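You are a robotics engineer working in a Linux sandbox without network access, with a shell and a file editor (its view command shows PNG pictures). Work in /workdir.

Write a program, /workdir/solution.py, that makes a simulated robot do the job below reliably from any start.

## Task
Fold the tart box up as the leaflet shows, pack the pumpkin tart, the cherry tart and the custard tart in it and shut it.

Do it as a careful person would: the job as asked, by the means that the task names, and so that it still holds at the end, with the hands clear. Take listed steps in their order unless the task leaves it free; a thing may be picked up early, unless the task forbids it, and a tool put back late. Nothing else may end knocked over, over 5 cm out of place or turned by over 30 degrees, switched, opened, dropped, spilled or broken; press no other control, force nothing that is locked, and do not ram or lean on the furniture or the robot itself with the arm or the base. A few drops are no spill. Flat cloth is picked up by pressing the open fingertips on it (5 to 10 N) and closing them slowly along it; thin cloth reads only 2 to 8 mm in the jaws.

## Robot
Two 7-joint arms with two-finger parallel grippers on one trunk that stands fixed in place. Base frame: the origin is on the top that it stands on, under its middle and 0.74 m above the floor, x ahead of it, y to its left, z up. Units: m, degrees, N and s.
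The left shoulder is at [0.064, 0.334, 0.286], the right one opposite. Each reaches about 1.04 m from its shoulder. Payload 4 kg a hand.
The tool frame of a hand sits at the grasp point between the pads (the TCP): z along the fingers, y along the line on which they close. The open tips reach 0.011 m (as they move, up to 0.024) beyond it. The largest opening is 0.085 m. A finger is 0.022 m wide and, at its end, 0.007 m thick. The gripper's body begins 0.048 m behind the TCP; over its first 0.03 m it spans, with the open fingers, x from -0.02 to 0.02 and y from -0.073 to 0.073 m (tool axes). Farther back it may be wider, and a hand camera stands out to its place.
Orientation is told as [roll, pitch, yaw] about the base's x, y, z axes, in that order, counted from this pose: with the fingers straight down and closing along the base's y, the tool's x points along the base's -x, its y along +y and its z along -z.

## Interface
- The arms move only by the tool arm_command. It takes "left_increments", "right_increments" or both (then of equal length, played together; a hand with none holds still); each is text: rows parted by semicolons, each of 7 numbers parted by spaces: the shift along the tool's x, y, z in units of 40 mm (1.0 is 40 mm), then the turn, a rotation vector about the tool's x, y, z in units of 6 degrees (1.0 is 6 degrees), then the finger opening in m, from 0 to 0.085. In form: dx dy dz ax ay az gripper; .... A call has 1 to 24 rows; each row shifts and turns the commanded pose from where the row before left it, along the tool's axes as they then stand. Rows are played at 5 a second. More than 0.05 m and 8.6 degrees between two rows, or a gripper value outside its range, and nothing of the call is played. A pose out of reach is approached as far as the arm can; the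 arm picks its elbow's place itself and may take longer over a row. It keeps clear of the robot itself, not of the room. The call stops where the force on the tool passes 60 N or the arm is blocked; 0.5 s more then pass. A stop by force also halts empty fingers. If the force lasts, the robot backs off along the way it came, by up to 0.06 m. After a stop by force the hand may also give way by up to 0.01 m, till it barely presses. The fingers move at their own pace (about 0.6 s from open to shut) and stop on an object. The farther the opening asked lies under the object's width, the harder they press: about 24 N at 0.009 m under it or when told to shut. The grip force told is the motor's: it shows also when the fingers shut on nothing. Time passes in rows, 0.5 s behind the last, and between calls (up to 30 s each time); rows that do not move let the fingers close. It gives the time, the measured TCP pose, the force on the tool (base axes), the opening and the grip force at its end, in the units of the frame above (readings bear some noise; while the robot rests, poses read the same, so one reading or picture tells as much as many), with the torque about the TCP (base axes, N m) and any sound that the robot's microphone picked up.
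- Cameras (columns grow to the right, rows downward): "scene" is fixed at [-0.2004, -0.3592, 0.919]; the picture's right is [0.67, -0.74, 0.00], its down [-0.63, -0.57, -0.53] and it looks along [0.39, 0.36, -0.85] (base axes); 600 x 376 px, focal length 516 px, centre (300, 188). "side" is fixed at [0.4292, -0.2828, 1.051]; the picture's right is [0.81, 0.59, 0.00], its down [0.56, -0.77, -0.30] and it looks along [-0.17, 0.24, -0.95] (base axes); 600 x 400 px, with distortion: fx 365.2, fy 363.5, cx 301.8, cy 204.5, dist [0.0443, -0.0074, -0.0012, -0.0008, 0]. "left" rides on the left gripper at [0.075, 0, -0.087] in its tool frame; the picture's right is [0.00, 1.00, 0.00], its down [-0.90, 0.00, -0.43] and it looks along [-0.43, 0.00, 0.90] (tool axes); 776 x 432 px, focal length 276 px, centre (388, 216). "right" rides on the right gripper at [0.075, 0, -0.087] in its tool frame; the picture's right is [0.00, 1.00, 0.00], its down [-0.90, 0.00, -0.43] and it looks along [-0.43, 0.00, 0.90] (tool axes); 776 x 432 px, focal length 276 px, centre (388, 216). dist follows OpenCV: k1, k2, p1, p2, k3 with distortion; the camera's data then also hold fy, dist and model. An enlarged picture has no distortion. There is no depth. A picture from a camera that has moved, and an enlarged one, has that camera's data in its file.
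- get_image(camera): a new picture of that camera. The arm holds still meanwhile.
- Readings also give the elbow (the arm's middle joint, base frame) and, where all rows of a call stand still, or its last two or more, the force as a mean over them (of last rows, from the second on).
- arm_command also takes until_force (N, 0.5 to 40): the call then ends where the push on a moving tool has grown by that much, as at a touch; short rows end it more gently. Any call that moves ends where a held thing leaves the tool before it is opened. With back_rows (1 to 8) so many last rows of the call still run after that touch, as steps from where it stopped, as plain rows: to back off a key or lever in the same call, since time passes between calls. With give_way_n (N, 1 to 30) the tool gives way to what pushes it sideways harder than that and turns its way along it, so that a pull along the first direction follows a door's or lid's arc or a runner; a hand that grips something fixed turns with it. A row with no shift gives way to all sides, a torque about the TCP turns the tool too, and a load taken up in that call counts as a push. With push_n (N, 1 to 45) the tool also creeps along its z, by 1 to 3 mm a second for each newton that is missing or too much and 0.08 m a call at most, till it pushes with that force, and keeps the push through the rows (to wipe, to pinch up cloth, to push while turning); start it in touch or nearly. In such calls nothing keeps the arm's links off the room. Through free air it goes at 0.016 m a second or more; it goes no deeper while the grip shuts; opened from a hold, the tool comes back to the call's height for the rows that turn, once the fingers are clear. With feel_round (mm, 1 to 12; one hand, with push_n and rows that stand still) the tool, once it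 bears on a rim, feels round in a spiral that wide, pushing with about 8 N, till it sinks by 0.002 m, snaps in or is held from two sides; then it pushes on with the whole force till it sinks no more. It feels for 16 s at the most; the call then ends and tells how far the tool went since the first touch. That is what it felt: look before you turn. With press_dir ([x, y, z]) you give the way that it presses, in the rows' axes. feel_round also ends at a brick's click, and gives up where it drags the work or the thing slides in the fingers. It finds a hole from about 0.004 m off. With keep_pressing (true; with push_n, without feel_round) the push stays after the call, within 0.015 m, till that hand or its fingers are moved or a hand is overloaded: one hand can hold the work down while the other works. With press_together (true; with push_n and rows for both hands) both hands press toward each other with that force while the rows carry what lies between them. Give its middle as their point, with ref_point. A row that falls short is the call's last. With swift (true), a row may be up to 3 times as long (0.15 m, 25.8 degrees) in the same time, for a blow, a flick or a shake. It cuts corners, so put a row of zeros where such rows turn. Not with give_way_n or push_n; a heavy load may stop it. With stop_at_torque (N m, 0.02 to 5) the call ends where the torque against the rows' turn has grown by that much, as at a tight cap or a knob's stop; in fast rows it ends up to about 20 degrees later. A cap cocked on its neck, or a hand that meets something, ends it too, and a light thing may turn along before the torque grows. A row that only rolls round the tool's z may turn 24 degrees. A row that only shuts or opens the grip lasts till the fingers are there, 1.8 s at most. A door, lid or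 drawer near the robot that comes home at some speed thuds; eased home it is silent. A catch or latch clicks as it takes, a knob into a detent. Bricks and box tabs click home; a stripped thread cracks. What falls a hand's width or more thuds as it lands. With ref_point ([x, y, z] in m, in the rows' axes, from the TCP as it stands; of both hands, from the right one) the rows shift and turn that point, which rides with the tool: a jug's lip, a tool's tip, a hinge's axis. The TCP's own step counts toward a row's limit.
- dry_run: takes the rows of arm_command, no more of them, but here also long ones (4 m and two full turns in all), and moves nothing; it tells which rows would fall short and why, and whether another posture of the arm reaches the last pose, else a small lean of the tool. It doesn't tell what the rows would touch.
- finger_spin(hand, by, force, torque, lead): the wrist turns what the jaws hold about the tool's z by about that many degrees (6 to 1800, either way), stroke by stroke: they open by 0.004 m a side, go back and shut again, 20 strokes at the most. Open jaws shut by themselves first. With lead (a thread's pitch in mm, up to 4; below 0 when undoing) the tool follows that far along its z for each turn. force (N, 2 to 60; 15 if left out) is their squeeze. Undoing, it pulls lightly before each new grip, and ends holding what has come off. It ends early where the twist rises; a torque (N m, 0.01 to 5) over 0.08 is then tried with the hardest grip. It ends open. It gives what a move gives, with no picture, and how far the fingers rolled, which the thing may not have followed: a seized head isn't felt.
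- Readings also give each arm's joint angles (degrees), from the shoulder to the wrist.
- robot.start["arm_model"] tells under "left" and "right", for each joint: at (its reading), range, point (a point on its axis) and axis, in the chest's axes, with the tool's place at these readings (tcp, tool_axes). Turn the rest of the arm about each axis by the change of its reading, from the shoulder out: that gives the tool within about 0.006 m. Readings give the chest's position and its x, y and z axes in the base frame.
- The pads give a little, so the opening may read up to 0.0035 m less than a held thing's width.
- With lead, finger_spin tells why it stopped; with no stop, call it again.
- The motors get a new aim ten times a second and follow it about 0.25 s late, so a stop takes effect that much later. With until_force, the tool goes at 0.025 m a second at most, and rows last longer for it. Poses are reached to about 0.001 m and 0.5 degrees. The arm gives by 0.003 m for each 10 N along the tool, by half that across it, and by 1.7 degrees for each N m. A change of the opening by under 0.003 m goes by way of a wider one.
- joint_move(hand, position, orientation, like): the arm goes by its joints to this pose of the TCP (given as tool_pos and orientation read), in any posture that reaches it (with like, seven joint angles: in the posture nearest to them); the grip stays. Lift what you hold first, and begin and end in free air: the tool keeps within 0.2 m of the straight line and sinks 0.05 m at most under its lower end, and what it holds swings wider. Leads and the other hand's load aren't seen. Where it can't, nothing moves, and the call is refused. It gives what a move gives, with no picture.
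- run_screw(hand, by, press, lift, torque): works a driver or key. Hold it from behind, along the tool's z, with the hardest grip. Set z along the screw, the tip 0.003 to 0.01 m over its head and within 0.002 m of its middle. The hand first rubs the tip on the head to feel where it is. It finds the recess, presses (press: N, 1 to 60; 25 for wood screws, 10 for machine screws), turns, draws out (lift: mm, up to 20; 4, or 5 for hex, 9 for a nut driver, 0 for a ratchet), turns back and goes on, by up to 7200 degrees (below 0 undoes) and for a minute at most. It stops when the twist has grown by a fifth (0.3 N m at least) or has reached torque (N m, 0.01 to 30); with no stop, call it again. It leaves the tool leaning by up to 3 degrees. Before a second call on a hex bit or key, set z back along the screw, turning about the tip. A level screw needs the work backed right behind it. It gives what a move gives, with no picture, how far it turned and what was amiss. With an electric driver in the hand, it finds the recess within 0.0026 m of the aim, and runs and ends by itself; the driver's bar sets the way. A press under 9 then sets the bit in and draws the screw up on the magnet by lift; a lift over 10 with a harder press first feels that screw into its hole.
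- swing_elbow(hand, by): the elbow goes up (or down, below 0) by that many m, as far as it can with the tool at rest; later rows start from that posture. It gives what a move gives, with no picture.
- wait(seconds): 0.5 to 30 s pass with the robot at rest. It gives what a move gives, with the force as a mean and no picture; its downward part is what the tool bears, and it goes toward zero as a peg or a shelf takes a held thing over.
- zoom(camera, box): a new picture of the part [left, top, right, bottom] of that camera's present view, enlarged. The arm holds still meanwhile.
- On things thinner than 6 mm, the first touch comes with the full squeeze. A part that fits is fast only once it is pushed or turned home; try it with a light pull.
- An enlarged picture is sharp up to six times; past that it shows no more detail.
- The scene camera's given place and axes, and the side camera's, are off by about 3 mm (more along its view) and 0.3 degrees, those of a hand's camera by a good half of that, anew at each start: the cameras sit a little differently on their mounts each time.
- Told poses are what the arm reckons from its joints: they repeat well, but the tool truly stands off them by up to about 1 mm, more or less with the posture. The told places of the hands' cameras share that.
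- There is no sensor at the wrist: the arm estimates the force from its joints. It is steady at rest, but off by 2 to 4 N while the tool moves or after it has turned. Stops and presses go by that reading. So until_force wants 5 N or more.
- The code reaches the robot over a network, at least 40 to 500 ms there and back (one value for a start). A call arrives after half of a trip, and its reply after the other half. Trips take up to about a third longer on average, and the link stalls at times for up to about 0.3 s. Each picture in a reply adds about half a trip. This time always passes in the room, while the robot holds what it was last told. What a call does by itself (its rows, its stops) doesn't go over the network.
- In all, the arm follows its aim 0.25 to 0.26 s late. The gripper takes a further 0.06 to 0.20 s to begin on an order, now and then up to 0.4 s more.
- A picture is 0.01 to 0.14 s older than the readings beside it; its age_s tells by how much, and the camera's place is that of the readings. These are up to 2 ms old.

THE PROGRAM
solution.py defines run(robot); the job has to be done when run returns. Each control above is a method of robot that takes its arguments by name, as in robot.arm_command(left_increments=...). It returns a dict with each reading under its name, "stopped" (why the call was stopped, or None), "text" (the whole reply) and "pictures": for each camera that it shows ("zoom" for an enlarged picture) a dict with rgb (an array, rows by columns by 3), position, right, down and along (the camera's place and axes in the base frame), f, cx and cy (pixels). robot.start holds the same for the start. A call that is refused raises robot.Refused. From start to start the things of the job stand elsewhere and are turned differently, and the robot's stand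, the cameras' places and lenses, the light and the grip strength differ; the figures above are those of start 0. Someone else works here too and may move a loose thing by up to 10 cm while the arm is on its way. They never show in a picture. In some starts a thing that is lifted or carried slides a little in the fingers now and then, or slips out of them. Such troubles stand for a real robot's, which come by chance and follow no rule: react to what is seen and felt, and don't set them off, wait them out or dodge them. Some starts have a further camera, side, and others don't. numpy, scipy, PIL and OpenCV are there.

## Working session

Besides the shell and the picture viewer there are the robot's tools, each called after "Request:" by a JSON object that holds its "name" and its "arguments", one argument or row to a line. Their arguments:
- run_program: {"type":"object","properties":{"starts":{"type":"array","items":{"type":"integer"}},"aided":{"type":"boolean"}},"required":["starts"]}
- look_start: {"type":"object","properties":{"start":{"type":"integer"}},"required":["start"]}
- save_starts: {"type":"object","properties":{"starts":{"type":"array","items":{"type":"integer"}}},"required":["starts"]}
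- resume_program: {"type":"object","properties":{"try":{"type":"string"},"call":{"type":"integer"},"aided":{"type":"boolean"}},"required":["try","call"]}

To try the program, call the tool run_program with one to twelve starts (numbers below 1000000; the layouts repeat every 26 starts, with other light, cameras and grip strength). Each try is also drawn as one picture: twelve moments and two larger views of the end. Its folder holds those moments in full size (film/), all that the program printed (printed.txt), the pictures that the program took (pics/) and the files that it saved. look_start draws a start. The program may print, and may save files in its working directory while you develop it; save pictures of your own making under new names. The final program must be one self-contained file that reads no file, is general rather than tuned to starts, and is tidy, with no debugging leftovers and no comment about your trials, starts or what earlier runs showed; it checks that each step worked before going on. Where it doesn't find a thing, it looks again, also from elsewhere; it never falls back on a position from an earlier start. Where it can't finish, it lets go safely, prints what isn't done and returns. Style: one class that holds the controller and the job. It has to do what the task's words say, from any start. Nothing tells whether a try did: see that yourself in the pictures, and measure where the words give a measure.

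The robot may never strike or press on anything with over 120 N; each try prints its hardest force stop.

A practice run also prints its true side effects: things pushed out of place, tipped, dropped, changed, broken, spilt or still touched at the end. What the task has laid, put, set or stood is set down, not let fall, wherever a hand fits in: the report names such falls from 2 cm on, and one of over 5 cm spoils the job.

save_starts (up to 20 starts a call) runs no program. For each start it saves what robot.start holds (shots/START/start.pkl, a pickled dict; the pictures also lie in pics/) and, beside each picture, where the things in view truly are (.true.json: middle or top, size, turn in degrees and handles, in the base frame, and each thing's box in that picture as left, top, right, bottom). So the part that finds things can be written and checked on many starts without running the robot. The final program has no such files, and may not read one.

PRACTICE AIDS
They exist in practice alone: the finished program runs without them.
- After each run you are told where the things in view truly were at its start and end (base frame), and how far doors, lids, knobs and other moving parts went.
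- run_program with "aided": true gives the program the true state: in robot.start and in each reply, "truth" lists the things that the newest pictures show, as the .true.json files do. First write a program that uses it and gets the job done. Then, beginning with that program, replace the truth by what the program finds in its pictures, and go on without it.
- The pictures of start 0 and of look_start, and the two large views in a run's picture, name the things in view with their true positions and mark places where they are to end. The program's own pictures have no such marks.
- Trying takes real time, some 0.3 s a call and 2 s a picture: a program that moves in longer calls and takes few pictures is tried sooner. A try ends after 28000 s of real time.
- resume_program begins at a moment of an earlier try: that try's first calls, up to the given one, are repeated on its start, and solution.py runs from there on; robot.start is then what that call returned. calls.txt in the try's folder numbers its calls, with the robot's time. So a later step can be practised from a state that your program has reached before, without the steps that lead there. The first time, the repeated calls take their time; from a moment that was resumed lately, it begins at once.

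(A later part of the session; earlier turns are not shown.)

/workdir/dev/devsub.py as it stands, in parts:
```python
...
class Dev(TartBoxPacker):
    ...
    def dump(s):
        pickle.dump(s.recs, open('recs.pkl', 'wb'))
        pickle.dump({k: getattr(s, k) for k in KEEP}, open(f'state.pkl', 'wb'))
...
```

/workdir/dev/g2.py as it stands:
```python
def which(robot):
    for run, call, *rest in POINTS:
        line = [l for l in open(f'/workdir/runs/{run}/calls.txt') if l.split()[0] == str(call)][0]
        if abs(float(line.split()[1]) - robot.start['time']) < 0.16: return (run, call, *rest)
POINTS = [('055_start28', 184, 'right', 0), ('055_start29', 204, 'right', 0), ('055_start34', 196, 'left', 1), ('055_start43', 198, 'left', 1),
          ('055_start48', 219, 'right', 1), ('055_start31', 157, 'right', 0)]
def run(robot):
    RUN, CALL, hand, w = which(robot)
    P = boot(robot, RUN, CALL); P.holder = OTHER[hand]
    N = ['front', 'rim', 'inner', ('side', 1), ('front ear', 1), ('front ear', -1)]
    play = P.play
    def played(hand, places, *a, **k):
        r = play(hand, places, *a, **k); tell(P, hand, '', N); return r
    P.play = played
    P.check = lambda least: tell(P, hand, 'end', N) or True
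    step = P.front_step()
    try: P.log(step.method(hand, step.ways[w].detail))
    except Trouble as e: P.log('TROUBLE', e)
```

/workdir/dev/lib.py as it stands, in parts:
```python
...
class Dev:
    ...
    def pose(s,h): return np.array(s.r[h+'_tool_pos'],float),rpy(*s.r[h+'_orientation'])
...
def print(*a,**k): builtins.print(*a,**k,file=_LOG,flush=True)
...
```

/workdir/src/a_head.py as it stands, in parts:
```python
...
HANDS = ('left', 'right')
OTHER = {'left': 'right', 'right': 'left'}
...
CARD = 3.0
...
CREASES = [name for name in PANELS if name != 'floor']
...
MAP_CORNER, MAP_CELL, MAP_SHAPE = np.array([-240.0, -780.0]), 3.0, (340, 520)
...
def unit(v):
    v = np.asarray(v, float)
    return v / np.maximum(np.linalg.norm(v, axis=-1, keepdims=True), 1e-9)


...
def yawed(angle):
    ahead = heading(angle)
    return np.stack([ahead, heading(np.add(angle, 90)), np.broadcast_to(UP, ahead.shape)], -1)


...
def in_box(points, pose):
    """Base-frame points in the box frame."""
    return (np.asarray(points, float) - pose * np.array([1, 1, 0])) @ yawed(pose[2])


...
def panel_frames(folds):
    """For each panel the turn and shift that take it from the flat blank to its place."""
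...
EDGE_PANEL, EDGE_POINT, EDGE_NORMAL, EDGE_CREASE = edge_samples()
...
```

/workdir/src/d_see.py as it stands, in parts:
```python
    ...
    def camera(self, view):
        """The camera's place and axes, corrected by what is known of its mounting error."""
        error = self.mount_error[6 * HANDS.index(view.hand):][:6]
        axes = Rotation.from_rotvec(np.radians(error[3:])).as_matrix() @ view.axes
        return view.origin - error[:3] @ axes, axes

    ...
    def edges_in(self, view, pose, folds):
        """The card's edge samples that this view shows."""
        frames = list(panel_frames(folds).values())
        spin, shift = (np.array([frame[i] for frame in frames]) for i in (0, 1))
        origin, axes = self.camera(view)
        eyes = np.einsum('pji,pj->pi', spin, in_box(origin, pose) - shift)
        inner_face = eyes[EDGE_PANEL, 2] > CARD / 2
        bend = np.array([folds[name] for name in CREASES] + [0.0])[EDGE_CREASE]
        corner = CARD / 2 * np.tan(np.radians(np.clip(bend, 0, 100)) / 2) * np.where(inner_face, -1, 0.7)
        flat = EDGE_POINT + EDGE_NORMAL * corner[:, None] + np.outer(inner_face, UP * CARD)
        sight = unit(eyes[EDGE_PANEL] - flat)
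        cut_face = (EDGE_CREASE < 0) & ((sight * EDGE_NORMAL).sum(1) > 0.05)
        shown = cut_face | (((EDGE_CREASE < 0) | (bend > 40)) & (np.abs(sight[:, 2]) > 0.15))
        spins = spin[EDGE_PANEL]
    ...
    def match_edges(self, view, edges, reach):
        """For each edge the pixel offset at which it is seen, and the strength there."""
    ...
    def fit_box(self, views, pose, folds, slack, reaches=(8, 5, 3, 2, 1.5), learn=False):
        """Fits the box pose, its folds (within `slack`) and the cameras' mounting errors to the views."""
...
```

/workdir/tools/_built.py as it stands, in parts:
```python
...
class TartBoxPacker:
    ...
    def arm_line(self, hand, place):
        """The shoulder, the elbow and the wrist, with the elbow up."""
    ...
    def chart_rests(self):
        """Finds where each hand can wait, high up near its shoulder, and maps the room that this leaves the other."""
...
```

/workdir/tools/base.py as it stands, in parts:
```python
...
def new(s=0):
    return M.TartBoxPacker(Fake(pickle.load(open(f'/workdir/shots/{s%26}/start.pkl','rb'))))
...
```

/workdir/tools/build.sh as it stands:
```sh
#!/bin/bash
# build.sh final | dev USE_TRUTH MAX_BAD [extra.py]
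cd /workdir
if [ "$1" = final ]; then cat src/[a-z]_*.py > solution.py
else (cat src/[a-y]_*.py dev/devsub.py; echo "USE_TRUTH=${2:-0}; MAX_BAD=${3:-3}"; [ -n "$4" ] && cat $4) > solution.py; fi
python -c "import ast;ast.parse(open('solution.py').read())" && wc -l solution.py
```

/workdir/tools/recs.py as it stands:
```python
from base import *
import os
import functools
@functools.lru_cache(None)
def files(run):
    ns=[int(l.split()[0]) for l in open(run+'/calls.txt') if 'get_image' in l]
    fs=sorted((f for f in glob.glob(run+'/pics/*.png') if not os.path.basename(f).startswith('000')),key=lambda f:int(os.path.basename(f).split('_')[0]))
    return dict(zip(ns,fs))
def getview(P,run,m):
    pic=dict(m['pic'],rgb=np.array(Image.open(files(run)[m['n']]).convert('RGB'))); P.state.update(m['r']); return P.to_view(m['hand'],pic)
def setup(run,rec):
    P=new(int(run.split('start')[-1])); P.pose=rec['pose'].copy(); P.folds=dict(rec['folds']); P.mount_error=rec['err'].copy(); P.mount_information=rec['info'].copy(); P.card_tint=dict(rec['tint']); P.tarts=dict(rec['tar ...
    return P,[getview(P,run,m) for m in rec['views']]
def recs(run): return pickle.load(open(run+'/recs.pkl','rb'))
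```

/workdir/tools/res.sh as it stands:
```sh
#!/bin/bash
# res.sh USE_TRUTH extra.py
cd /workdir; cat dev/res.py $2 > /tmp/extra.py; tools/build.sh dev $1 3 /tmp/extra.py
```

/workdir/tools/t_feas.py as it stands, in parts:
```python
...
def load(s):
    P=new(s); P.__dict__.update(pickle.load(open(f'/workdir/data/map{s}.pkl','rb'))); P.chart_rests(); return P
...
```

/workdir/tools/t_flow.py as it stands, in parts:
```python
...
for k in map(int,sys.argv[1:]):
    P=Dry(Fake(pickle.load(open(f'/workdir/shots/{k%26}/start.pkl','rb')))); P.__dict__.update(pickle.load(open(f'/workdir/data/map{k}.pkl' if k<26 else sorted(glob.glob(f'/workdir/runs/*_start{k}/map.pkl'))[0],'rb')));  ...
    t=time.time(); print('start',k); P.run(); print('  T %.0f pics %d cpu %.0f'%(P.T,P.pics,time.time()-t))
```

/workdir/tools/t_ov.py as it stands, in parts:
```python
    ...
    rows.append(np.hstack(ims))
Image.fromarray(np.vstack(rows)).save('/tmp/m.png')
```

```bash
cd /workdir; cat tools/base.py; ls runs | grep -E "^06|^05[5-9]" | tr '\n' ' '; python - <<'E'
import re
s=open('dev/g2.py').read()
s=s.replace("('055_start31', 157, 'right', 0)]","('055_start31', 157, 'right', 0), ('064_start55', 199, 'right', 2)]\nOFF = (0.0, 0.6)")
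s=s.replace("P.holder = OTHER[hand]\n","P.holder = OTHER[hand]; P.pose = P.pose + np.array([*OFF, 0]) @ yawed(-P.pose[2])\n")
open('dev/g2.py','w').write(s)
E
grep -A8 "STEP the front wall" runs/064_start55/log.txt | head -12; tools/res.sh 1 dev/g2.py
cat > tools/t_cls.py <<'E'
# edge class statistics at the true pose
from recs import *
import sys
out=[]
for run in sorted(sum((glob.glob('/workdir/runs/'+a+'*') for a in sys.argv[1:]),[])):
    R=recs(run)
    for i,rec in enumerate(R):
        if rec['tp'] is None or i%2: continue
        P,V=setup(run,rec); folds={**rec['folds'],**rec['tf']}
        fit=P.fit_box(V,rec['tp'],folds,dict.fromkeys(CREASES,1.5),(2,1.5))
        for v in V:
            e=P.edges_in(v,fit.pose,fit.folds)
            if len(e.index)<10: continue
            off,st=P.match_edges(v,e,1.5); miss=off/e.scale; noise=0.6+0.7/e.scale
            seen=np.clip(st/0.2-0.5,0,1)*np.clip(3-2*np.abs(miss)/noise,0,1)
            # chance level
            e2=P.edges_in(v,fit.pose+(7,-9,1),fit.folds); ch=np.full(len(EDGE_PANEL),np.nan)
            if len(e2.index)>=10:
                off2,st2=P.match_edges(v,e2,1.5); ch[e2.index]=np.clip(st2/0.2-0.5,0,1)*np.clip(3-2*np.abs(off2/e2.scale)/(0.6+0.7/e2.scale),0,1)
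            frames=list(panel_frames(fit.folds).values()); spin,shift=(np.array([f[k] for f in frames]) for k in (0,1))
            eyes=np.einsum('pji,pj->pi',spin,in_box(P.camera(v)[0],fit.pose)-shift); inner=(eyes[EDGE_PANEL,2]>CARD/2)[e.index]
            sight=unit(eyes[EDGE_PANEL]-EDGE_POINT)[e.index]
            out.append(dict(run=run[-7:],n=rec['views'][0]['n'],step=rec['step'],idx=e.index,seen=seen,st=st,miss=miss,band=e.band,scale=e.scale,inner=inner,chance=ch[e.index],sz=sight[:,2],sn=(sight*EDGE_NORMAL[e.index]).sum(1),agree=fit.agreement,bx=in_box(e.point,fit.pose)))
pickle.dump(out,open('/tmp/cls.pkl','wb'))
E
cd tools; nohup python t_cls.py 064 > /tmp/cls.log 2>&1 &
```

```text
# offline harness: builds the class from src parts
import pickle,numpy as np,glob,time,cv2
from PIL import Image
np.set_printoptions(precision=2,suppress=True,linewidth=200)
def source(parts=None):
    fs=sorted(glob.glob('/workdir/src/[a-y]_*.py')); return ''.join(open(f).read() for f in fs)
open('/workdir/tools/_built.py','w').write(source())
from _built import *
import _built as M
class Fake:
    def __init__(s,start): s.start=start
    class Refused(Exception): pass
def new(s=0):
    return M.TartBoxPacker(Fake(pickle.load(open(f'/workdir/shots/{s%26}/start.pkl','rb'))))
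def views_of(P,raw):
    out=[]
    for v in raw:
        if v['cam'] in HANDS: P.state.update(v['r']); out.append(P.to_view(v['cam'],v))
    return out
def true_pose(T):
    b=T['tart box']; A=[];Bq=[]
    for n,l in (('left side',(-84,0)),('right side',(84,0)),('front wall',(0,-76.5)),('back wall',(0,76.5))):
        if n in T and T[n]['at']==b['at']: A.append(l); Bq.append(np.array(T[n]['pivot'][:2])*1000)
    A=np.array(A+[(0,0)],float); Bq=np.array(Bq+[np.array(b['centre'][:2])*1000]); a=np.radians(b['yaw']); A0=A-A.mean(0); B0=Bq-Bq.mean(0)
    r=A0@np.array([[np.cos(a),np.sin(a)],[-np.sin(a),np.cos(a)]]); a+=(r[:,0]*B0[:,1]-r[:,1]*B0[:,0]).sum()/((A0**2).sum()+3400)
    c=Bq.mean(0)-A.mean(0)@np.array([[np.cos(a),np.sin(a)],[-np.sin(a),np.cos(a)]])
    return np.array([*c,np.degrees(a)])
def overlay(P,v,pose,folds,reach=2,k=1):
    im=(cv2.cvtColor(v.colour,cv2.COLOR_Lab2RGB)*255).clip(0,255).astype(np.uint8); im[v.clear==0]//=2; im[v.clear==0,2]+=50
    im=cv2.resize(im,None,fx=k,fy=k,interpolation=cv2.INTER_CUBIC); e=P.edges_in(v,pose,folds)
    if len(e.index):
        off,st=P.match_edges(v,e,reach)
        for p,o,s,sc in zip(e.pixel,off,st,e.scale):
            cv2.circle(im,tuple(np.round(((p+.5)*k-.5)*8).astype(int)),8,(0,200,0) if s>.15 and abs(o/sc)<.6+.6/sc else (255,0,0),-1,cv2.LINE_AA,3)
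    return im
055_start28 055_start29 055_start30 055_start31 055_start33 055_start34 055_start43 055_start48 055_start50 055_start51 056_start28 057_start28 058_start28 059_start28 060_start28 061_start28 062_start29 063_start43 064_start53 064_start55 064_start58 064_start59 064_start60 064_start74 064_start76 064_start77 [188 t411] STEP the front wall
[188 t411]   way right 2 16 slack 17
[194 t425]   look mv[ 0.1 -0.5  0. ] err[-0.6  0.7 -0. ]  a0.88 d1.0 m126 n1 w1   
[199 t431]   look mv[ 0.6 -1.1 -0.1] err[-0.4  0.6 -0. ]  a0.85 d1.1 m94 n1 w1   
[217 t470]   look mv[-3.3 13.2  0.3] err[-12.5  20.3  -2.6] s-=6 fe+=4 be+=5 front=46 rim=53 inner=99 a0.18 d1.8 m-88 n26 w2 UNSURE | true front=41 rim=28 inner=-3 tilt 25
[220 t479]   look mv[  48.5 -336.  -110.6] err[-59.7 220.8  94.9] s+=11 front=62 rim=66 inner=103 a0.16 d1.3 m-153 n27 w3 UNSURE | true front=29 rim=15 inner=-8 tilt 54
[225 t494]   look mv[  48.5 -335.8 -110.7] err[-60.1 220.6  95.1] s+=6 be+=-4 front=62 rim=66 inner=102 a0.18 d1.0 m-204 n27 w4 UNSURE | true front=29 rim=15 inner=-8 tilt 54
[237 t516]   look mv[ -26.8 -378.2   -3.1] err[ 26.9 378.1   4.5] fe-=5 be+=4 front=59 rim=66 inner=104 a0.23 d1.3 m-147 n25 w4 UNSURE | true front=33 rim=17 inner=-7 tilt 49
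[237 t516] TROUBLE the box was not found look<achieved
1871 solution.py
```

Request:
{"name": "resume_program", "arguments": {
  "try": "064_start55",
  "call": 199,
  "aided": true
}}

```text
start 55: the program ran to its end; ended at 466 s after 16 calls; force stops 0; side effects: tart box is still touched; tart box roll is still touched; picture: runs/065_start55/film.png
truly, at the start (base frame, m): tart box middle [0.151, 0.157, 0.002], turned 126.0 degrees; pumpkin tart middle [0.247, -0.151, 0.019], turned -180.0 degrees; tart box inside top [0.15, 0.156, 0.003], turned 126.0 degrees; cherry tart middle [0.247, -0.237, 0.019], turned -180.0 degrees; custard tart middle [0.248, -0.323, 0.019], turned -180.0 degrees; tart board middle [0.247, -0.237, 0.005], turned -180.0 degrees; tart box left front ear middle [0.293, 0.131, 0.002], turned to -0.0 degrees (shut 90.0, open 0.0)
truly, at the end (base frame, m): tart box middle [0.313, 0.105, 0.001], turned 16.0 degrees; pumpkin tart middle [0.247, -0.151, 0.019], turned -180.0 degrees; tart box inside top [0.313, 0.106, 0.003], turned 16.0 degrees; cherry tart middle [0.247, -0.237, 0.019], turned -180.0 degrees; custard tart middle [0.248, -0.323, 0.019], turned -180.0 degrees; tart box wall top middle [0.333, 0.034, 0.043], turned to 81.9 degrees (shut 90.0, open 0.0); tart box left back ear middle [0.235, 0.157, 0.022], turned to 93.9 degrees (shut 90.0, open 0.0); tart box inner wall middle [0.332, 0.038, 0.023], turned to 97.0 degrees (shut 90.0, open 0.0); tart box front wall middle [0.334, 0.031, 0.022], turned to 90.4 degrees (shut 90.0, open 0.0); tart box back wall middle [0.287, 0.198, 0.001], turned to 0.4 degrees (shut 90.0, open 0.0); tart box right front ear middle [0.39, 0.05, 0.023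], turned to 90.7 degrees (shut 90.0, open 0.0); tart box left front ear middle [0.276, 0.018, 0.023], turned to 90.7 degrees (shut 90.0, open 0.0); tart box right back ear middle [0.353, 0.191, 0.022], turned to 91.4 degrees (shut 90.0, open 0.0); tart box left side middle [0.232, 0.082, 0.022], turned to 88.6 degrees (shut 90.0, open 0.0); tart box right side middle [0.395, 0.127, 0.022], turned to 88.6 degrees (shut 90.0, open 0.0); tart box lid middle [0.262, 0.287, 0.002], turned to -0.1 degrees (shut 90.0, open 0.0)
truly, parts that move: tart box left front ear turns from 90 (shut) to 0 (open) degrees: -0 at the start, -6.3 to 153.6 on the way, 90.7 at the end; tart box inner wall turns from 90 (shut) to 0 (open) degrees: 0 at the start, 0 to 109 on the way, 97 at the end; tart box wall top turns from 90 (shut) to 0 (open) degrees: 0 at the start, 0 to 97.7 on the way, 81.9 at the end; tart box front wall turns from 90 (shut) to 0 (open) degrees: -0 at the start, -0.3 to 90.9 on the way, 90.4 at the end; tart box left side turns from 90 (shut) to 0 (open) degrees: 0 at the start, 0 to 137.4 on the way, 88.6 at the end; tart box right front ear turns from 90 (shut) to 0 (open) degrees: -0 at the start, -1.8 to 155.1 on the way, 90.7 at the end; tart box left back ear turns from 90 (shut) to 0 (open) degrees: 0 at the start, -6.3 to 163.1 on the way, 93.9 at the end; tart box right side turns from 90 (shut) to 0 (open) degrees: 0 at the start, 0 to 135.2 on the way, 88.6 at the end
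```

```bash
cd /workdir; cat runs/065_start55/log.txt | cut -c1-170; cat runs/065_start55/trace.txt | grep -v '^##' | cut -c1-110 | tail -11; cat /tmp/cls.log; ls -la /tmp/cls.pkl
```

```text
[200 t434]  [   9.8 -181.7    6.4] F [-1.6 -1.5  0.4] g0.0 front=0 rim=-0 inner=-0 s+=81 fe+=89 fe-=88 [-0.  -0.7 -0. ]
[202 t439]  [   9.5 -145.    42.7] F [-3.7 -8.8 13.9] g0.0 front=-0 rim=54 inner=19 s+=81 fe+=89 fe-=88 [-0.1 -0.5  0.1]
[203 t441]  [   9.8 -182.     5.3] F [-0.1 -0.1  1.2] g0.0 front=-0 rim=24 inner=4 s+=81 fe+=89 fe-=88 [-0.  -0.5  0.1]
[204 t443]  [  10.1 -134.    34.6] F [ 1.2 -2.2  2.3] g0.0 front=7 rim=65 inner=16 s+=81 fe+=89 fe-=88 [-0.1 -0.7  0. ]
[205 t446]  [  9.9 -59.6  46. ] F [0.8 1.2 7.8] g0.0 front=89 rim=70 inner=18 s+=84 fe+=97 fe-=97 [-0.1 -0.5  0. ]
[206 t450]  [ 10.5 -66.6  42.4] F [1.  1.9 6.9] g40.3 front=86 rim=79 inner=19 s+=86 fe+=94 fe-=94 [-0.1 -0.4  0. ]
[207 t452]  [ 10.6 -56.6  32.7] F [-0.5 -2.6 11.6] g44.8 front=91 rim=80 inner=26 s+=88 fe+=98 fe-=98 [-0.  -0.3  0. ]
[210 t456]  [ 11.  -59.4  18.6] F [2.3 3.  5.8] g38.1 front=90 rim=96 inner=31 s+=90 fe+=92 fe-=92 [-0.1 -0.6  0.1]
[211 t458]  [ 11.2 -61.5   8. ] F [-0.3  1.5  5.9] g33.9 front=89 rim=98 inner=43 s+=90 fe+=90 fe-=90 [ 0.  -0.5  0.1]
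[212 t461]  [ 10.9 -73.8   6.7] F [ 2.7 -0.5  3.8] g9.1 front=90 rim=71 inner=109 s+=88 fe+=90 fe-=90 [ 0.2 -0.6  0. ]
[214 t464]  [ 10.1 -72.8  54.7] F [ 1.6 -0.   1.4] g0.0 front=89 rim=77 inner=101 s+=88 fe+=90 fe-=90 [ 0.3 -0.5  0. ]
[215 t466] heard heard: click, click
[215 t466] None
205 t446 played<fold r [  9.9 -59.6  46. ] F[0.8 1.2 7.8] g0.0 el53 q20 
206 t450 played<fold r [ 10.5 -66.6  42.4] F[1.  1.9 6.9] g40.3 el22 q-5 
207 t452 played<fold r [ 10.6 -56.6  32.7] F[-0.5 -2.6 11.6] g44.8 el19 q-4 
208 t454 played<fold r [ 11.3 -60.   23.6] F[2.7 0.6 5.2] g39.9 el20 q-4 stopped in row 2 (right hand): the he
209 t455 played<fold r [ 11.1 -59.4  18.4] F[1.4 2.6 2. ] g38.1 el20 q-4 stopped in row 2 (right hand): the he
210 t456 played<fold r [ 11.  -59.4  18.6] F[2.3 3.  5.8] g38.1 el20 q-4 
211 t458 played<fold r [ 11.2 -61.5   8. ] F[-0.3  1.5  5.9] g33.9 el20 q-4 
212 t461 played<fold r [ 10.9 -73.8   6.7] F[ 2.7 -0.5  3.8] g9.1 el20 q-4 
213 t462 set_grip<fold r [ 10.4 -71.8   6.1] F[2.5 1.9 1.4] g30.1 el19 q-4 
214 t464 played<fold r [ 10.1 -72.8  54.7] F[ 1.6 -0.   1.4] g0.0 el20 q-5 
215 t466 feel_down<fold r [ 10.3 -72.   43.5] F[-4.  -0.6 16.1] g0.0 el20 q-4 heard: click, click
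Traceback (most recent call last):
  File "/workdir/tools/t_cls.py", line 9, in <module>
    P,V=setup(run,rec); folds={**rec['folds'],**rec['tf']}
        ~~~~~^^^^^^^^^
  File "/workdir/tools/recs.py", line 13, in setup
    return P,[getview(P,run,m) for m in rec['views']]
              ~~~~~~~^^^^^^^^^
  File "/workdir/tools/recs.py", line 10, in getview
    pic=dict(m['pic'],rgb=np.array(Image.open(files(run)[m['n']]).convert('RGB'))); P.state.update(m['r']); return P.to_view(m['hand'],pic)
                                              ~~~~~~~~~~^^^^^^^^
KeyError: 214ls: cannot access '/tmp/cls.pkl': No such file or directory
```

```bash
cd /workdir; for r in 058_start28 059_start28 060_start28 061_start28 062_start29 063_start43; do echo $r; grep -E "front=" runs/$r/log.txt | tail -n +6 | cut -c11-100 | sed 's/ s+=.*//' ; done 2>/dev/null | head -60
```

```text
058_start28
  [ -9.5 -71.5  48.7] F [2.1 1.3 4.6] g40.0 front=89 rim=69 inner=15
  [ -9.7 -63.   39.8] F [2.5 1.  7.5] g41.6 front=91 rim=76 inner=20
  [ -9.3 -66.7  10.2] F [0.9 0.7 3.4] g22.7 front=89 rim=97 inner=59
  [ -9.2 -66.1   8. ] F [0.8 2.2 6.1] g23.7 front=89 rim=98 inner=59
  [ -9.1 -68.    8.1] F [1.  3.9 3.6] g20.0 front=88 rim=87 inner=75
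  [-10.2 -73.1  54.8] F [-0.2  0.6  1.8] g0.0 front=52 rim=61 inner=41
 end [-10.2 -73.1  54.8] F [-0.2  0.6  1.8] g0.0 front=52 rim=61 inner=41
059_start28
  [-10.1 -71.   49.1] F [2.  1.8 6. ] g40.4 front=88 rim=68 inner=16
  [ -9.9 -62.4  39.4] F [0.2 1.2 7.5] g41.6 front=91 rim=75 inner=22
  [ -9.3 -66.1  12.8] F [ 0.3 -1.5  8.5] g23.7 front=91 rim=98 inner=55
  [ -9.1 -67.4  12.2] F [-0.3  0.1 10.6] g21.2 front=89 rim=96 inner=61
  [ -9.1 -67.7  12.2] F [-1.4  4.8  9. ] g20.8 front=88 rim=96 inner=62
  [ -8.9 -67.7  12.4] F [-1.5  7.9  8.6] g20.8 front=88 rim=95 inner=64
  [ -8.6 -67.9  12.4] F [-1.5 10.7 10. ] g20.4 front=88 rim=93 inner=66
  [ -8.8 -68.6  12.5] F [ 0.1 14.5  6.4] g19.6 front=88 rim=90 inner=71
  [ -8.8 -68.6  12.4] F [ 0.1  0.7 11. ] g19.2 front=88 rim=90 inner=72
  [-10.4 -74.6  55.3] F [-0.2 -1.9  4.3] g9.2 front=49 rim=56 inner=38
 end [-10.4 -74.6  55.3] F [-0.2 -1.9  4.3] g9.2 front=49 rim=56 inner=38
060_start28
  [-10.2 -35.4  48.4] F [ 1.7 -2.8  5.5] g0.0 front=91 rim=68 inner=16
  [-10.  -61.   43.7] F [ 0.4 -2.8 12.9] g52.0 front=61 rim=78 inner=9
  [ -9.1 -55.   32.1] F [-3.   1.8 24.1] g56.4 front=90 rim=88 inner=8
  [ -8.4 -54.6  13. ] F [ 1.3  4.7 11.9] g44.5 front=79 rim=92 inner=18
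  [ -7.9 -60.7  15.4] F [-0.4 11.7 12.3] g44.5 front=70 rim=91 inner=21
  [-10.  -72.8  53.8] F [0.8 0.8 3.1] g0.0 front=49 rim=89 inner=13
 end [-10.  -72.8  53.8] F [0.8 0.8 3.1] g0.0 front=49 rim=89 inner=13
061_start28
  [-10.2 -66.3  42.9] F [0.6 1.4 8.3] g40.4 front=90 rim=74 inner=20
  [ -9.8 -56.3  33.2] F [ 0.3 -4.4 10.1] g45.6 front=91 rim=71 inner=34
  [-10.1 -59.7  19.6] F [-0.4 -2.7  8.4] g39.3 front=91 rim=94 inner=39
  [ -9.4 -61.    7.1] F [0.4 0.1 4.1] g34.1 front=90 rim=96 inner=46
  [ -9.6 -73.2   5.4] F [ 0.8 -2.3  4.3] g9.2 front=90 rim=72 inner=109
  [-10.4 -72.   53.8] F [0.9 0.4 1.1] g0.0 front=90 rim=74 inner=104
 end [-10.  -71.   43.1] F [-3.5 -0.8 18.1] g0.0 front=90 rim=82 inner=97
062_start29
  [ -9.5 -66.7  42.8] F [-0.1  0.4  6.5] g40.4 front=91 rim=73 inner=20
  [ -9.4 -56.6  34.1] F [-0.7 -5.2 13.6] g45.2 front=91 rim=71 inner=31
  [ -9.4 -59.9  17.2] F [-0.  -1.5  4.4] g37.6 front=90 rim=89 inner=42
  [ -9.2 -63.3   4.1] F [2.2 0.3 1.4] g32.4 front=88 rim=89 inner=56
  [ -9.5 -73.8   2.8] F [3.4 0.7 2.3] g9.2 front=90 rim=71 inner=109
  [ -9.7 -75.1  53.2] F [1.3 0.1 0.7] g0.0 front=90 rim=72 inner=106
 end [ -9.8 -73.8  42.6] F [-4.8 -1.9 19.9] g0.0 front=91 rim=82 inner=97
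063_start43
  [-10.4 -68.8  41.2] F [ 2.2 -1.1  8. ] g40.4 front=86 rim=76 inner=25
  [-10.5 -56.8  30.4] F [ 2.4 -3.8  8. ] g45.6 front=91 rim=82 inner=27
  [-10.4 -59.8  18.5] F [ 3.1 -4.2  8.3] g39.6 front=91 rim=98 inner=34
  [-10.5 -62.2   5.4] F [ 1.4 -1.4  3. ] g34.8 front=88 rim=94 inner=46
  [ -9.5 -73.1   4.5] F [ 4.4 -6.6  0.9] g10.4 front=90 rim=70 inner=109
  [ -9.8 -73.1  53.9] F [ 0.8 -2.4  2. ] g0.0 front=90 rim=76 inner=102
 end [ -9.  -72.9  43.3] F [ 0.1 -0.6  3.8] g0.0 front=89 rim=83 inner=96
```

```bash
cd /workdir; python - <<'E'
import glob,os
for run in sorted(glob.glob('runs/064*')):
    ns=[int(l.split()[0]) for l in open(run+'/calls.txt') if 'get_image' in l]
    fs=[f for f in glob.glob(run+'/pics/*.png') if not os.path.basename(f).startswith('000')]
    print(run,len(ns),len(fs),ns[-1])
E
sed -n 205,222p runs/064_start53/calls.txt | cut -c1-80; grep -E "^\[(20[0-9]|21[0-9]) " runs/064_start53/log.txt | cut -c1-100
```

```text
runs/064_start53 161 161 530
runs/064_start55 139 139 380
runs/064_start58 126 126 431
runs/064_start59 233 233 637
runs/064_start60 128 128 466
runs/064_start74 160 160 533
runs/064_start76 168 168 525
runs/064_start77 103 103 371
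205 395.0 s arm_command
206 396.4 s arm_command
207 398.3 s arm_command
208 398.4 s get_image
209 398.8 s get_image
210 403.8 s arm_command
211 406.5 s arm_command
212 408.0 s swing_elbow
213 409.0 s arm_command
214 409.2 s get_image
215 409.5 s get_image
216 412.0 s arm_command
217 413.5 s arm_command
218 414.8 s arm_command
219 414.9 s get_image
220 415.2 s get_image
221 417.7 s arm_command
222 419.0 s arm_command
[206 t396] heard heard: click, click
[209 t398]   look mv[-2.8  0.2 -0.1] err[ 1.  -0.9 -0.1] fe+=11 a0.62 d0.9 m48 n22 w2  | true front=
[209 t398] STEP the right wing
[209 t398]   way left 1 0 slack 25
[215 t409]   look mv[-1.   0.8  0.1] err[0.4 0.4 0. ]  a0.67 d1.0 m140 n13 w2   
```

```bash
cd /workdir; python - <<'E'
s=open('tools/recs.py').read()
s=s.replace("""ns=[int(l.split()[0]) for l in""","""ns=[float(l.split()[1]) for l in""").replace("return dict(zip(ns,fs))","return np.array(ns),fs")
s=s.replace("pic=dict(m['pic'],rgb=np.array(Image.open(files(run)[m['n']])","""ts,fs=files(run); near=np.flatnonzero(np.abs(ts-m['r']['time'])<0.6); f=min((fs[i] for i in near if m['hand'] in fs[i]),key=lambda f:abs(ts[fs.index(f)]-m['r']['time']))
    pic=dict(m['pic'],rgb=np.array(Image.open(f)""")
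open('tools/recs.py','w').write(s)
E
cd tools; nohup python t_cls.py 064 > /tmp/cls.log 2>&1 &
cd /workdir; python - <<'E'
import pickle,glob,re
st=pickle.load(open('shots/0/start.pkl','rb')); print({h:st['arm_model'][h]['range'] for h in ('left','right')})
for run in sorted(glob.glob('runs/064*')):
    last={'l':0,'r':0}; ev=[]
    for l in open(run+'/trace.txt'):
        if l.startswith('##'):
            if 'UNWIND' in l: ev.append('UNW'+l.split('UNWIND')[1].strip())
            continue
        for h,z,el,q in re.findall(r' ([lr]) \[[^\]]* (\S+)\] F\[[^\]]*\] g\S+ el(\d+) q(-?\d+)',l):
            q=int(q)
            if abs(q)>40 and abs(q-last[h])>15 : ev.append(f'{l.split()[0]}{h}:{l.split()[2][:12]} {last[h]}>{q} el{el} z{float(z):.0f}')
            last[h]=q
    print(run[-7:],' | '.join(ev[:14]))
E
```

```text
{'left': [[-175.0, 175.0], [-126.0, 126.0], [-175.0, 175.0], [2.0, 145.0], [-175.0, 175.0], [-117.0, 117.0], [-175.0, 175.0]], 'right': [[-175.0, 175.0], [-126.0, 126.0], [-175.0, 175.0], [2.0, 145.0], [-175.0, 175.0], [-117.0, 117.0], [-175.0, 175.0]]}
start53 422l:carry<set_ta -21>-42 el131 z49 | 502r:travel -11>-61 el149 z200 | 509r:both<tuck -63>-42 el140 z49 | UNWright [ 52.  29. -53.] [90. 20.  6.]
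start55 
start58 125r:travel 7>42 el100 z70 | 280r:travel<trave 26>54 el33 z241 | UNWleft [66. -9. 50.] [ 3. -4. -5.] | 375r:survey<look_ 21>48 el33 z334 | UNWright [70. -6. 48.] [30. -3. 12.]
start59 226l:fold 20>43 el120 z42 | 237l:lift_hands<l 38>61 el91 z195 | UNWleft [65. 17. 61.] [34. 12. 20.] | 487l:survey<look 33>49 el30 z335 | UNWleft [70. -5. 49.] [33. -2. 15.]
start60 183l:travel 28>45 el114 z92 | 215r:travel<trave -25>-41 el107 z87
start74 205l:lift_hands<l 27>80 el166 z195 | UNWleft [132.  27.  80.] [132.  27.  80.] | 209l:travel<trave 80>54 el110 z152 | 289r:travel<trave 28>46 el28 z242 | UNWright [69. -5. 46.] [  8.  -2. -12.] | UNWright [73. -5. 50.] [22. -2.  2.] | 455r:travel<trave -9>-41 el107 z157
start76 322r:travel -18>-48 el46 z169 | 378l:travel<trave 20>71 el77 z207 | 380l:travel<trave 60>108 el152 z122 | 381l:raise_elbows 108>131 el69 z122 | 389l:carry<set_ta 148>93 el351 z52 | 393l:lift_hands<l 91>68 el308 z291 | UNWleft [165. -46.  68.] [46.  4. -1.] | 409r:survey<look_ 44>66 el75 z335 | 410r:raise_elbows 66>50 el34 z335 | UNWright [72. -6. 50.] [31. -3. 13.] | 447l:survey<look_ -41>-68 el61 z334 | 451l:survey<look_ -67>-85 el124 z335 | 452l:raise_elbows -85>-104 el50 z335 | 460l:raise_elbows -116>-143 el41 z320
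start77 70l:lift_hands<l 32>69 el185 z149 | 78l:travel 69>86 el272 z126 | 116l:travel 24>41 el109 z78 | 186r:travel -24>-42 el133 z84
```

```bash
cd /workdir; awk '$1>=203 && $1<=212' runs/064_start74/trace.txt | cut -c1-190; grep -i "refus" runs/064_start74/log.txt | cut -c1-300; echo; awk '$1>=68 && $1<=80' runs/064_start77/trace.txt | cut -c1-250; echo;  awk '$1>=376 && $1<=390' runs/064_start76/trace.txt | cut -c1-190; cat /tmp/cls.log
```

```text
203 t401 fold l [ -9.4 -73.2  53.9] F[-0.8 -0.1 -1.2] g0.0 el70 q29 
204 t402 feel_down<fold l [ -9.1 -73.6  43.2] F[-1.7  1.5 23. ] g0.0 el68 q27 heard: click, click
205 t406 lift_hands<look l [ -8.9 -72.1 194.7] F[0.8 0.4 0.2] g0.0 el166 q80 r [ 25.   46.4 175.9] F[-0.2 -0.   0.6] g0.0 el25 q14 
209 t411 travel<travel_alone l [ 11.4 -70.9 152.5] F[-0.2 -1.   0.5] g29.9 el110 q54 r [175.5 -90.6 218.8] F[ 0.8  0.8 -0.7] g0.0 el4 q30 
210 t413 raise_elbows<travel l [ 11.4 -71.1 152.2] F[ 1.2  0.4 -0.2] g29.9 el51 q30 left hand out of reach, approached as far as the arm can: row 1
211 t416 travel<travel_alone l [ 32.5 -71.6 109.3] F[ 0.2  0.8 -1.1] g29.9 el20 q12 r [ 249.3 -162.6  240.3] F[ 0.2 -0.2 -1.4] g0.0 el20 q34 
212 t418 travel<travel_alone l [ 48.  -72.5  76.1] F[-1.2  0.3  1.1] g29.9 el10 q-1 r [ 249.3 -162.7  240.3] F[-0.  -0.4 -1.5] g0.0 el20 q34 
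[206 t406] REFUSED joint_move it found no way there; nothing moved

68 t172 pause<fold l [-77.8  -0.9  20.2] F[-8.2 -0.7 -0.6] g0.0 el89 q30 r [55.3 -0.6  4.2] F[-1.7 -3.4 46.6] g0.0 el32 q12 
69 t174 fold l [-130.7   -0.2   34.8] F[-0.3 -0.5 -1.9] g0.0 el94 q32 
70 t178 lift_hands<look l [-130.8   -0.1  148.6] F[ 1.4  1.5 -2.8] g0.0 el185 q69 r [ 46.9  -1.3 135.6] F[-0.   0.7  0. ] g0.0 el13 q7 left hand out of reach, approached as far as the arm can: row 5 (row 5: the arm would meet the other arm; short by 
71 t179 set_grip<let_go l [-129.9    0.4  148.4] F[ 0.4 -0.3 -3.5] g14.0 el186 q69 
72 t181 set_grip<let_go r [ 46.9  -1.5 134.8] F[-0.5  0.3 -1.2] g14.0 el13 q7 
73 t182 lift_hands<look l [-130.     0.4  173. ] F[-0.9  1.8 -4.2] g14.0 el179 q70 r [ 47.   -1.9 192.5] F[-1.1 -1.  -1.3] g14.0 el12 q7 
76 t190 travel r [ -71.2 -128.4  224.2] F[-0.9 -0.2  0.8] g0.0 el17 q25 
77 t191 travel r [-134.7 -194.6  240.2] F[-0.1 -1.1  0. ] g0.0 el15 q26 
78 t194 travel l [-16.9  45.3 125.6] F[-0.9 -1.6 -1. ] g0.0 el272 q86 
79 t198 raise_elbows<travel l [-16.1  45.4 125.4] F[ 0.2  0.  -0.9] g0.0 el34 q18 left hand out of reach, approached as far as the arm can: row 1
80 t200 travel l [94.7 90.  79.4] F[-1.2  1.8 -1.2] g0.0 el95 q38 

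378 t665 travel<travel_alone l [ 92.2  66.8 206.9] F[ 0.1 -1.5 -0.5] g71.9 el77 q71 r [-118.9 -196.1  320.8] F[1.9 2.1 6.4] g0.0 el59 q23 
379 t666 raise_elbows<travel l [ 92.5  66.7 207.9] F[-2.  -0.7  0.2] g71.9 el40 q60 left hand out of reach, approached as far as the arm can: row 1
380 t668 travel<travel_alone l [226.3 110.1 121.6] F[-0.8  1.6 -0.4] g71.9 el152 q108 r [-118.7 -196.1  320.7] F[2.2 1.9 6.2] g0.0 el59 q23 
381 t670 raise_elbows<travel l [226.6 109.9 122.3] F[-0.7  1.9 -0.3] g71.9 el69 q131 left hand out of reach, approached as far as the arm can: row 1
382 t671 travel<travel_alone l [280.2 126.4  87.9] F[-1.5  2.3  1.9] g71.9 el101 q135 r [-118.9 -196.1  320.8] F[1.9 1.  6.7] g0.0 el59 q23 
383 t673 raise_elbows<travel l [280.1 126.4  88.1] F[-1.7  1.3  0.2] g71.9 el73 q144 left hand out of reach, approached as far as the arm can: row 1
385 t674 take_tart<pack l [280.7 125.   32.1] F[-1.1  2.7  1.3] g71.9 el98 q146 
386 t676 feel_down<take_tart l [280.7 124.4   9.9] F[-0.6 -1.1  2.3] g72.5 el90 q152 stopped in row 1 (left hand): the force on the tool changed by as much as was asked; the commanded pose n
387 t677 take_tart<pack l [280.8 125.2  17.4] F[ 0.3 -1.5 -3.2] g71.9 el99 q148 
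388 t679 set_grip<take_tart l [280.7 125.   12.4] F[ 1.7 -2.2 -0.8] g52.1 el100 q148 
389 t683 carry<set_tart l [ 84.1 -19.2  52.3] F[ 0.5 -0.9 -2.9] g52.1 el351 q93 left hand out of reach, approached as far as the arm can: row 14 (row 14: joint 1 at its end (1 is at the shou
390 t684 feel_down<let_go l [ 86.3 -19.4  45.1] F[-1.3 -0.1  0.3] g52.1 el350 q94 left hand out of reach, approached as far as the arm can: row 1 (row 1: joint 1 at its end (1 is at the shou
Traceback (most recent call last):
  File "/workdir/tools/t_cls.py", line 9, in <module>
    P,V=setup(run,rec); folds={**rec['folds'],**rec['tf']}
        ~~~~~^^^^^^^^^
  File "/workdir/tools/recs.py", line 14, in setup
    return P,[getview(P,run,m) for m in rec['views']]
              ~~~~~~~^^^^^^^^^
  File "/workdir/tools/recs.py", line 10, in getview
    ts,fs=files(run); near=np.flatnonzero(np.abs(ts-m['r']['time'])<0.6); f=min((fs[i] for i in near if m['hand'] in fs[i]),key=lambda f:abs(ts[fs.index(f)]-m['r']['time']))
                                                                            ~~~^^^^^^^^^^^^^^^^^^^^^^^^^^^^^^^^^^^^^^^^^^^^^^^^^^^^^^^^^^^^^^^^^^^^^^^^^^^^^^^^^^^^^^^^^^^^^^
ValueError: min() iterable argument is empty
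```

```bash
cd /workdir; python - <<'E'
import pickle,glob,numpy as np
np.set_printoptions(precision=0,suppress=True,linewidth=200)
for run,ns in (('064_start74',range(195,215)),('064_start77',range(60,85)),('064_start76',range(370,392))):
    seen=set()
    for r in pickle.load(open(f'runs/{run}/recs.pkl','rb')):
        m=r['views'][-1]
        if m['n'] in ns and m['n'] not in seen:
            seen.add(m['n']); x=m['r']; print(run,m['n'],np.array(x['left_joint angles']),np.array(x['left_tool_pos'])*1000,np.array(x['left_elbow'])*1000,np.array(x['left_orientation']))
st=pickle.load(open('shots/0/start.pkl','rb')); print(np.round(st['arm_model']['left']['axis'],2).tolist(), st['arm_model']['left']['at'])
E
```

```text
064_start74 208 [132.  27.  80. 111. -30.  66.  -9.] [144. -22. 220.] [-67. 176. 657.] [  0.   0. 148.]
064_start74 214 [ 70.  29.  -1. 111.   1.  40. 139.] [190. -54. 100.] [135. 138. 652.] [  0.  -0. -32.]
064_start77 61 [ 54.  34. -19. 107.  15.  42.  73.] [223. -66.  95.] [200. 145. 637.] [ 0.  0. 26.]
064_start77 75 [110.  36.  70. 102. -36.  69. 126.] [237. -58. 198.] [-16.  90. 623.] [-0.  0. 26.]
064_start76 377 [  91.   -2.   20.  108.    1.   74. -105.] [156.  52. 310.] [ 66. 342. 706.] [   0.   -0. -146.]
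[[0.0, 0.0, -1.0], [0.67, 0.75, 0.0], [0.24, -0.22, 0.95], [0.7, 0.72, -0.01], [0.68, -0.67, -0.3], [0.7, 0.72, 0.0], [0.0, -0.0, -1.0]] [41.82, 19.03, -2.4, 88.7, 0.87, 72.15, 135.64]
```

```bash
cd /workdir/tools; python - <<'E'
from recs import *
for run in sorted(glob.glob('/workdir/runs/064*')):
    ts,fs=files(run); bad=[]
    for r in recs(run):
        for m in r['views']:
            near=np.flatnonzero(np.abs(ts-m['r']['time'])<0.6)
            if not [i for i in near if m['hand'] in os.path.basename(fs[i])]: bad.append((m['n'],m['r']['time'],m['hand']))
    print(run[-7:],len(bad),bad[:2],[os.path.basename(f) for f in fs[:3]],os.path.basename(fs[-1]))
E
grep -n "" ../runs/064_start74/calls.txt | sed -n 204,210p
```

```text
start53 0 [] ['005_left.png', '006_right.png', '010_left.png'] 580_right.png
start55 75 [(19, 62.9, 'right'), (27, 75.6, 'right')] ['005_left.png', '006_right.png', '010_left.png'] 426_right.png
start58 0 [] ['005_left.png', '006_right.png', '010_left.png'] 474_left.png
start59 121 [(22, 69.0, 'right'), (30, 80.4, 'right')] ['005_left.png', '006_right.png', '010_left.png'] 689_right.png
start60 59 [(19, 61.3, 'right'), (27, 71.3, 'right')] ['005_left.png', '006_right.png', '010_left.png'] 513_right.png
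start74 76 [(20, 58.9, 'right'), (25, 64.2, 'right')] ['005_left.png', '006_right.png', '010_left.png'] 584_left.png
start76 1 [(439, 754.6, 'right')] ['005_left.png', '006_right.png', '010_left.png'] 572_right.png
start77 48 [(18, 57.9, 'right'), (23, 63.6, 'right')] ['005_left.png', '006_right.png', '010_left.png'] 413_left.png
204:204 402.3 s arm_command
205:205 405.5 s arm_command
206:206 406.0 s get_image
207:207 406.5 s get_image
208:208 411.4 s arm_command
209:209 413.2 s swing_elbow
210:210 415.6 s arm_command
```

```bash
cd /workdir/tools; sed -i "s/\['time'\])<0.6/['time'])<1.6/; s/m\['hand'\] in fs\[i\]/m['hand'] in os.path.basename(fs[i])/" recs.py; nohup python t_cls.py 064 > /tmp/cls.log 2>&1 &
cd /workdir; cat tools/ed.py; python - <<'E'
import sys; sys.path.insert(0,'tools')
from ed import *
E
grep -n "blocked" runs/064_start60/trace.txt | head -3 | cut -c1-330; python - <<'E'
import pickle,numpy as np
np.set_printoptions(precision=0,suppress=True,linewidth=200)
R=pickle.load(open('/workdir/runs/064_start60/recs.pkl','rb')); print(len(R))
E
grep -B6 -A3 TROUBLE runs/064_start60/log.txt | cut -c1-200
```

```text
def sub(f,a,b,n=1):
    f='/workdir/src/'+f if not f.startswith('/') else f
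    s=open(f).read(); assert s.count(a)>=1,(f,a); assert n==0 or s.count(a)==n,(f,a,s.count(a)); open(f,'w').write(s.replace(a,b))
def between(f,a,b,new):
    f='/workdir/src/'+f if not f.startswith('/') else f
    s=open(f).read(); i=s.index(a); j=s.index(b,i+1) if b else len(s); open(f,'w').write(s[:i]+new+s[j:])
397:414 t810 travel<travel_alone l [ 20.9 491.7 284.7] F[-1.5 -1.2  2.7] g30.1 el46 q26 r [-23.5 -63.3 292.7] F[-0.2 -0.3 -0.5] g0.0 el28 q21 stopped in row 4 (left hand): the arm was blocked (upper arm on something outside); the commanded pose is now the measured one
398:415 t811 travel<travel_alone l [ 19.9 491.7 283.5] F[-2.5 -0.4  2.2] g30.1 el46 q25 r [-25.6 -67.  292.9] F[-0.4 -0.1  0.8] g0.0 el28 q21 stopped in row 2 (left hand): the arm was blocked (upper arm on something outside); the commanded pose is now the measured one
399:416 t812 travel<travel_alone l [ 17.9 490.2 282.8] F[-1.3 -1.5  1.7] g30.1 el45 q25 r [-28.8 -72.8 294.3] F[-0.6 -0.1 -0.5] g0.0 el31 q20 stopped in row 2 (left hand): the arm was blocked (upper arm on something outside); the commanded pose is now the measured one
60
[397 t775]   look mv[ 0.1 -0.1  0.4] err[-0.4 -0.6 -0.3] fe-=-4 flap=-3 a0.74 d1.2 m181 n9 w2   
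[397 t775] STEP the custard tart
[397 t775]   way right 0  slack 24
[413 t806]   look mv[0.3 0.6 0.3] err[-0.2 -0.9 -0.2] fe+=-6 fe-=-4 a0.67 d1.4 m84 n11 w2   
[413 t806] STEP the wings
[413 t806] shift left [-45. -73.] to [185.3 -85.1 354.2]
[422 t819] TROUBLE stopped in row 2 (left hand): the arm was blocked (upper arm on something outside); the commanded pose is now the measured one move<travel<travel_alone<shift_box
[426 t821]   look mv[0.2 0.9 0.2] err[-0.2  0.1 -0.3] fe+=-7 fe-=-5 lid=8 w+=-4 a0.60 d1.6 m8 n19 w1 UNSURE | true lid=25 w+=48 w-=46 
[430 t831]   look mv[0.3 0.9 0.2] err[-0.1 -0.2 -0.3] fe+=-7 fe-=-5 flap=-3 a0.70 d1.0 m56 n19 w2  | true lid=25 w+=48 w-=46 
[430 t831] STEP the wings
```

```bash
cd /workdir; python - <<'E'
import pickle,numpy as np,glob
np.set_printoptions(precision=0,suppress=True,linewidth=200)
R=pickle.load(open('/workdir/runs/064_start60/recs.pkl','rb'))
for r in R:
    m=r['views'][-1]
    if 410<m['n']<432: x=m['r']; print(m['n'],np.array(x['left_joint angles']),np.array(x['left_tool_pos'])*1000,np.array(x['left_elbow'])*1000,r['pose'])
# elbow extremes over all runs
E=[]
for run in sorted(glob.glob('runs/064*')+glob.glob('runs/055*')):
    for r in pickle.load(open(run+'/recs.pkl','rb')):
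        x=r['views'][-1]['r']; E.append([*np.array(x['left_elbow'][:2])*1000,*np.array(x['right_elbow'][:2])*1000])
E=np.array(E); print(np.percentile(E,[0,1,10,90,99,100],axis=0))
E
ls shots/8/pics runs/064_start60/film | head -20
```

```text
413 [  29.   -9.   29.  112.    5.   76. -122.] [308. 352. 315.] [  5. 367. 701.] [ 310. -160.  365.]
426 [  31.  -11.   24.  115.    5.   78. -113.] [283. 326. 313.] [ -5. 377. 699.] [ 310. -160.  365.]
430 [ 56.  38.  -9.  46.   5.  96. -12.] [ 350. -160.  344.] [209. 120. 618.] [ 310. -160.  365.]
[[ -85.    3.  -87. -432.]
 [ -73.   47.  -11. -414.]
 [  30.  138.   45. -347.]
 [ 246.  346.  228.  -61.]
 [ 317.  402.  313.  -11.]
 [ 363.  416.  371.   78.]]
runs/064_start60/film:
00_0s.png
01_55s.png
02_79s.png
03_133s.png
04_178s.png
05_224s.png
06_280s.png
07_352s.png
08_440s.png
09_607s.png
10_747s.png
11_906s.png

shots/8/pics:
000_left.json
000_left.png
000_left.true.json
000_right.json
000_right.png
```

View /workdir/runs/064_start60/film/10_747s.png

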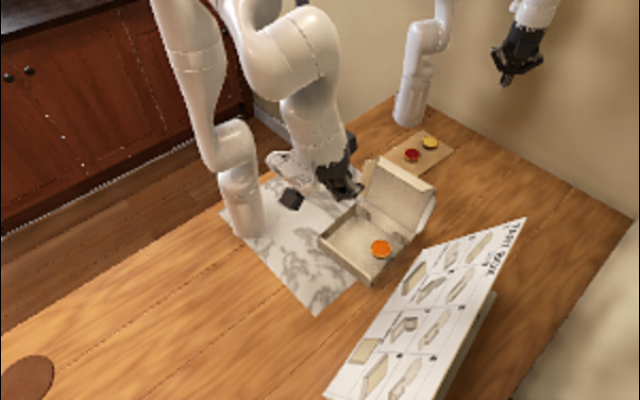

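```bash
cd /workdir/tools; cat /tmp/cls.log; python - <<'E'
from base import *
ims=[]
for run in sorted(glob.glob('/workdir/runs/064*'))+['/workdir/runs/055_start30','/workdir/runs/055_start43']:
    n=int(run.split('start')[-1]); P=new(n); P.__dict__.update(pickle.load(open(run+'/map.pkl','rb'))); P.chart_rests()
    im=np.zeros(MAP_SHAPE+(3,),np.uint8)+60; im[P.free]=(170,200,255); im[P.table>-25]=(230,200,150)
    px=lambda p:tuple(np.round((p[:2]-MAP_CORNER)/3).astype(int)[::-1].tolist())
    for h in HANDS:
        cv2.circle(im,px(P.shoulder[h]),15,(0,0,0),1)
        for r in P.rests[h]: cv2.circle(im,px(r.point),3,(0,150,0),-1); cv2.circle(im,px(P.arm_line(h,r)[1]),3,(255,0,0),-1)
    im=np.ascontiguousarray(im[::-1,::-1][70:]); cv2.putText(im,f'{n} L{n%26}',(5,25),0,.8,(255,255,255),2); ims.append(cv2.resize(im,None,fx=.7,fy=.7,interpolation=cv2.INTER_AREA))
ims+=[ims[0]*0]*2
Image.fromarray(np.vstack([np.hstack(ims[i:i+3]) for i in (0,3,6,9)])).save('/tmp/m.png')
E
```

```text
(no output)
```

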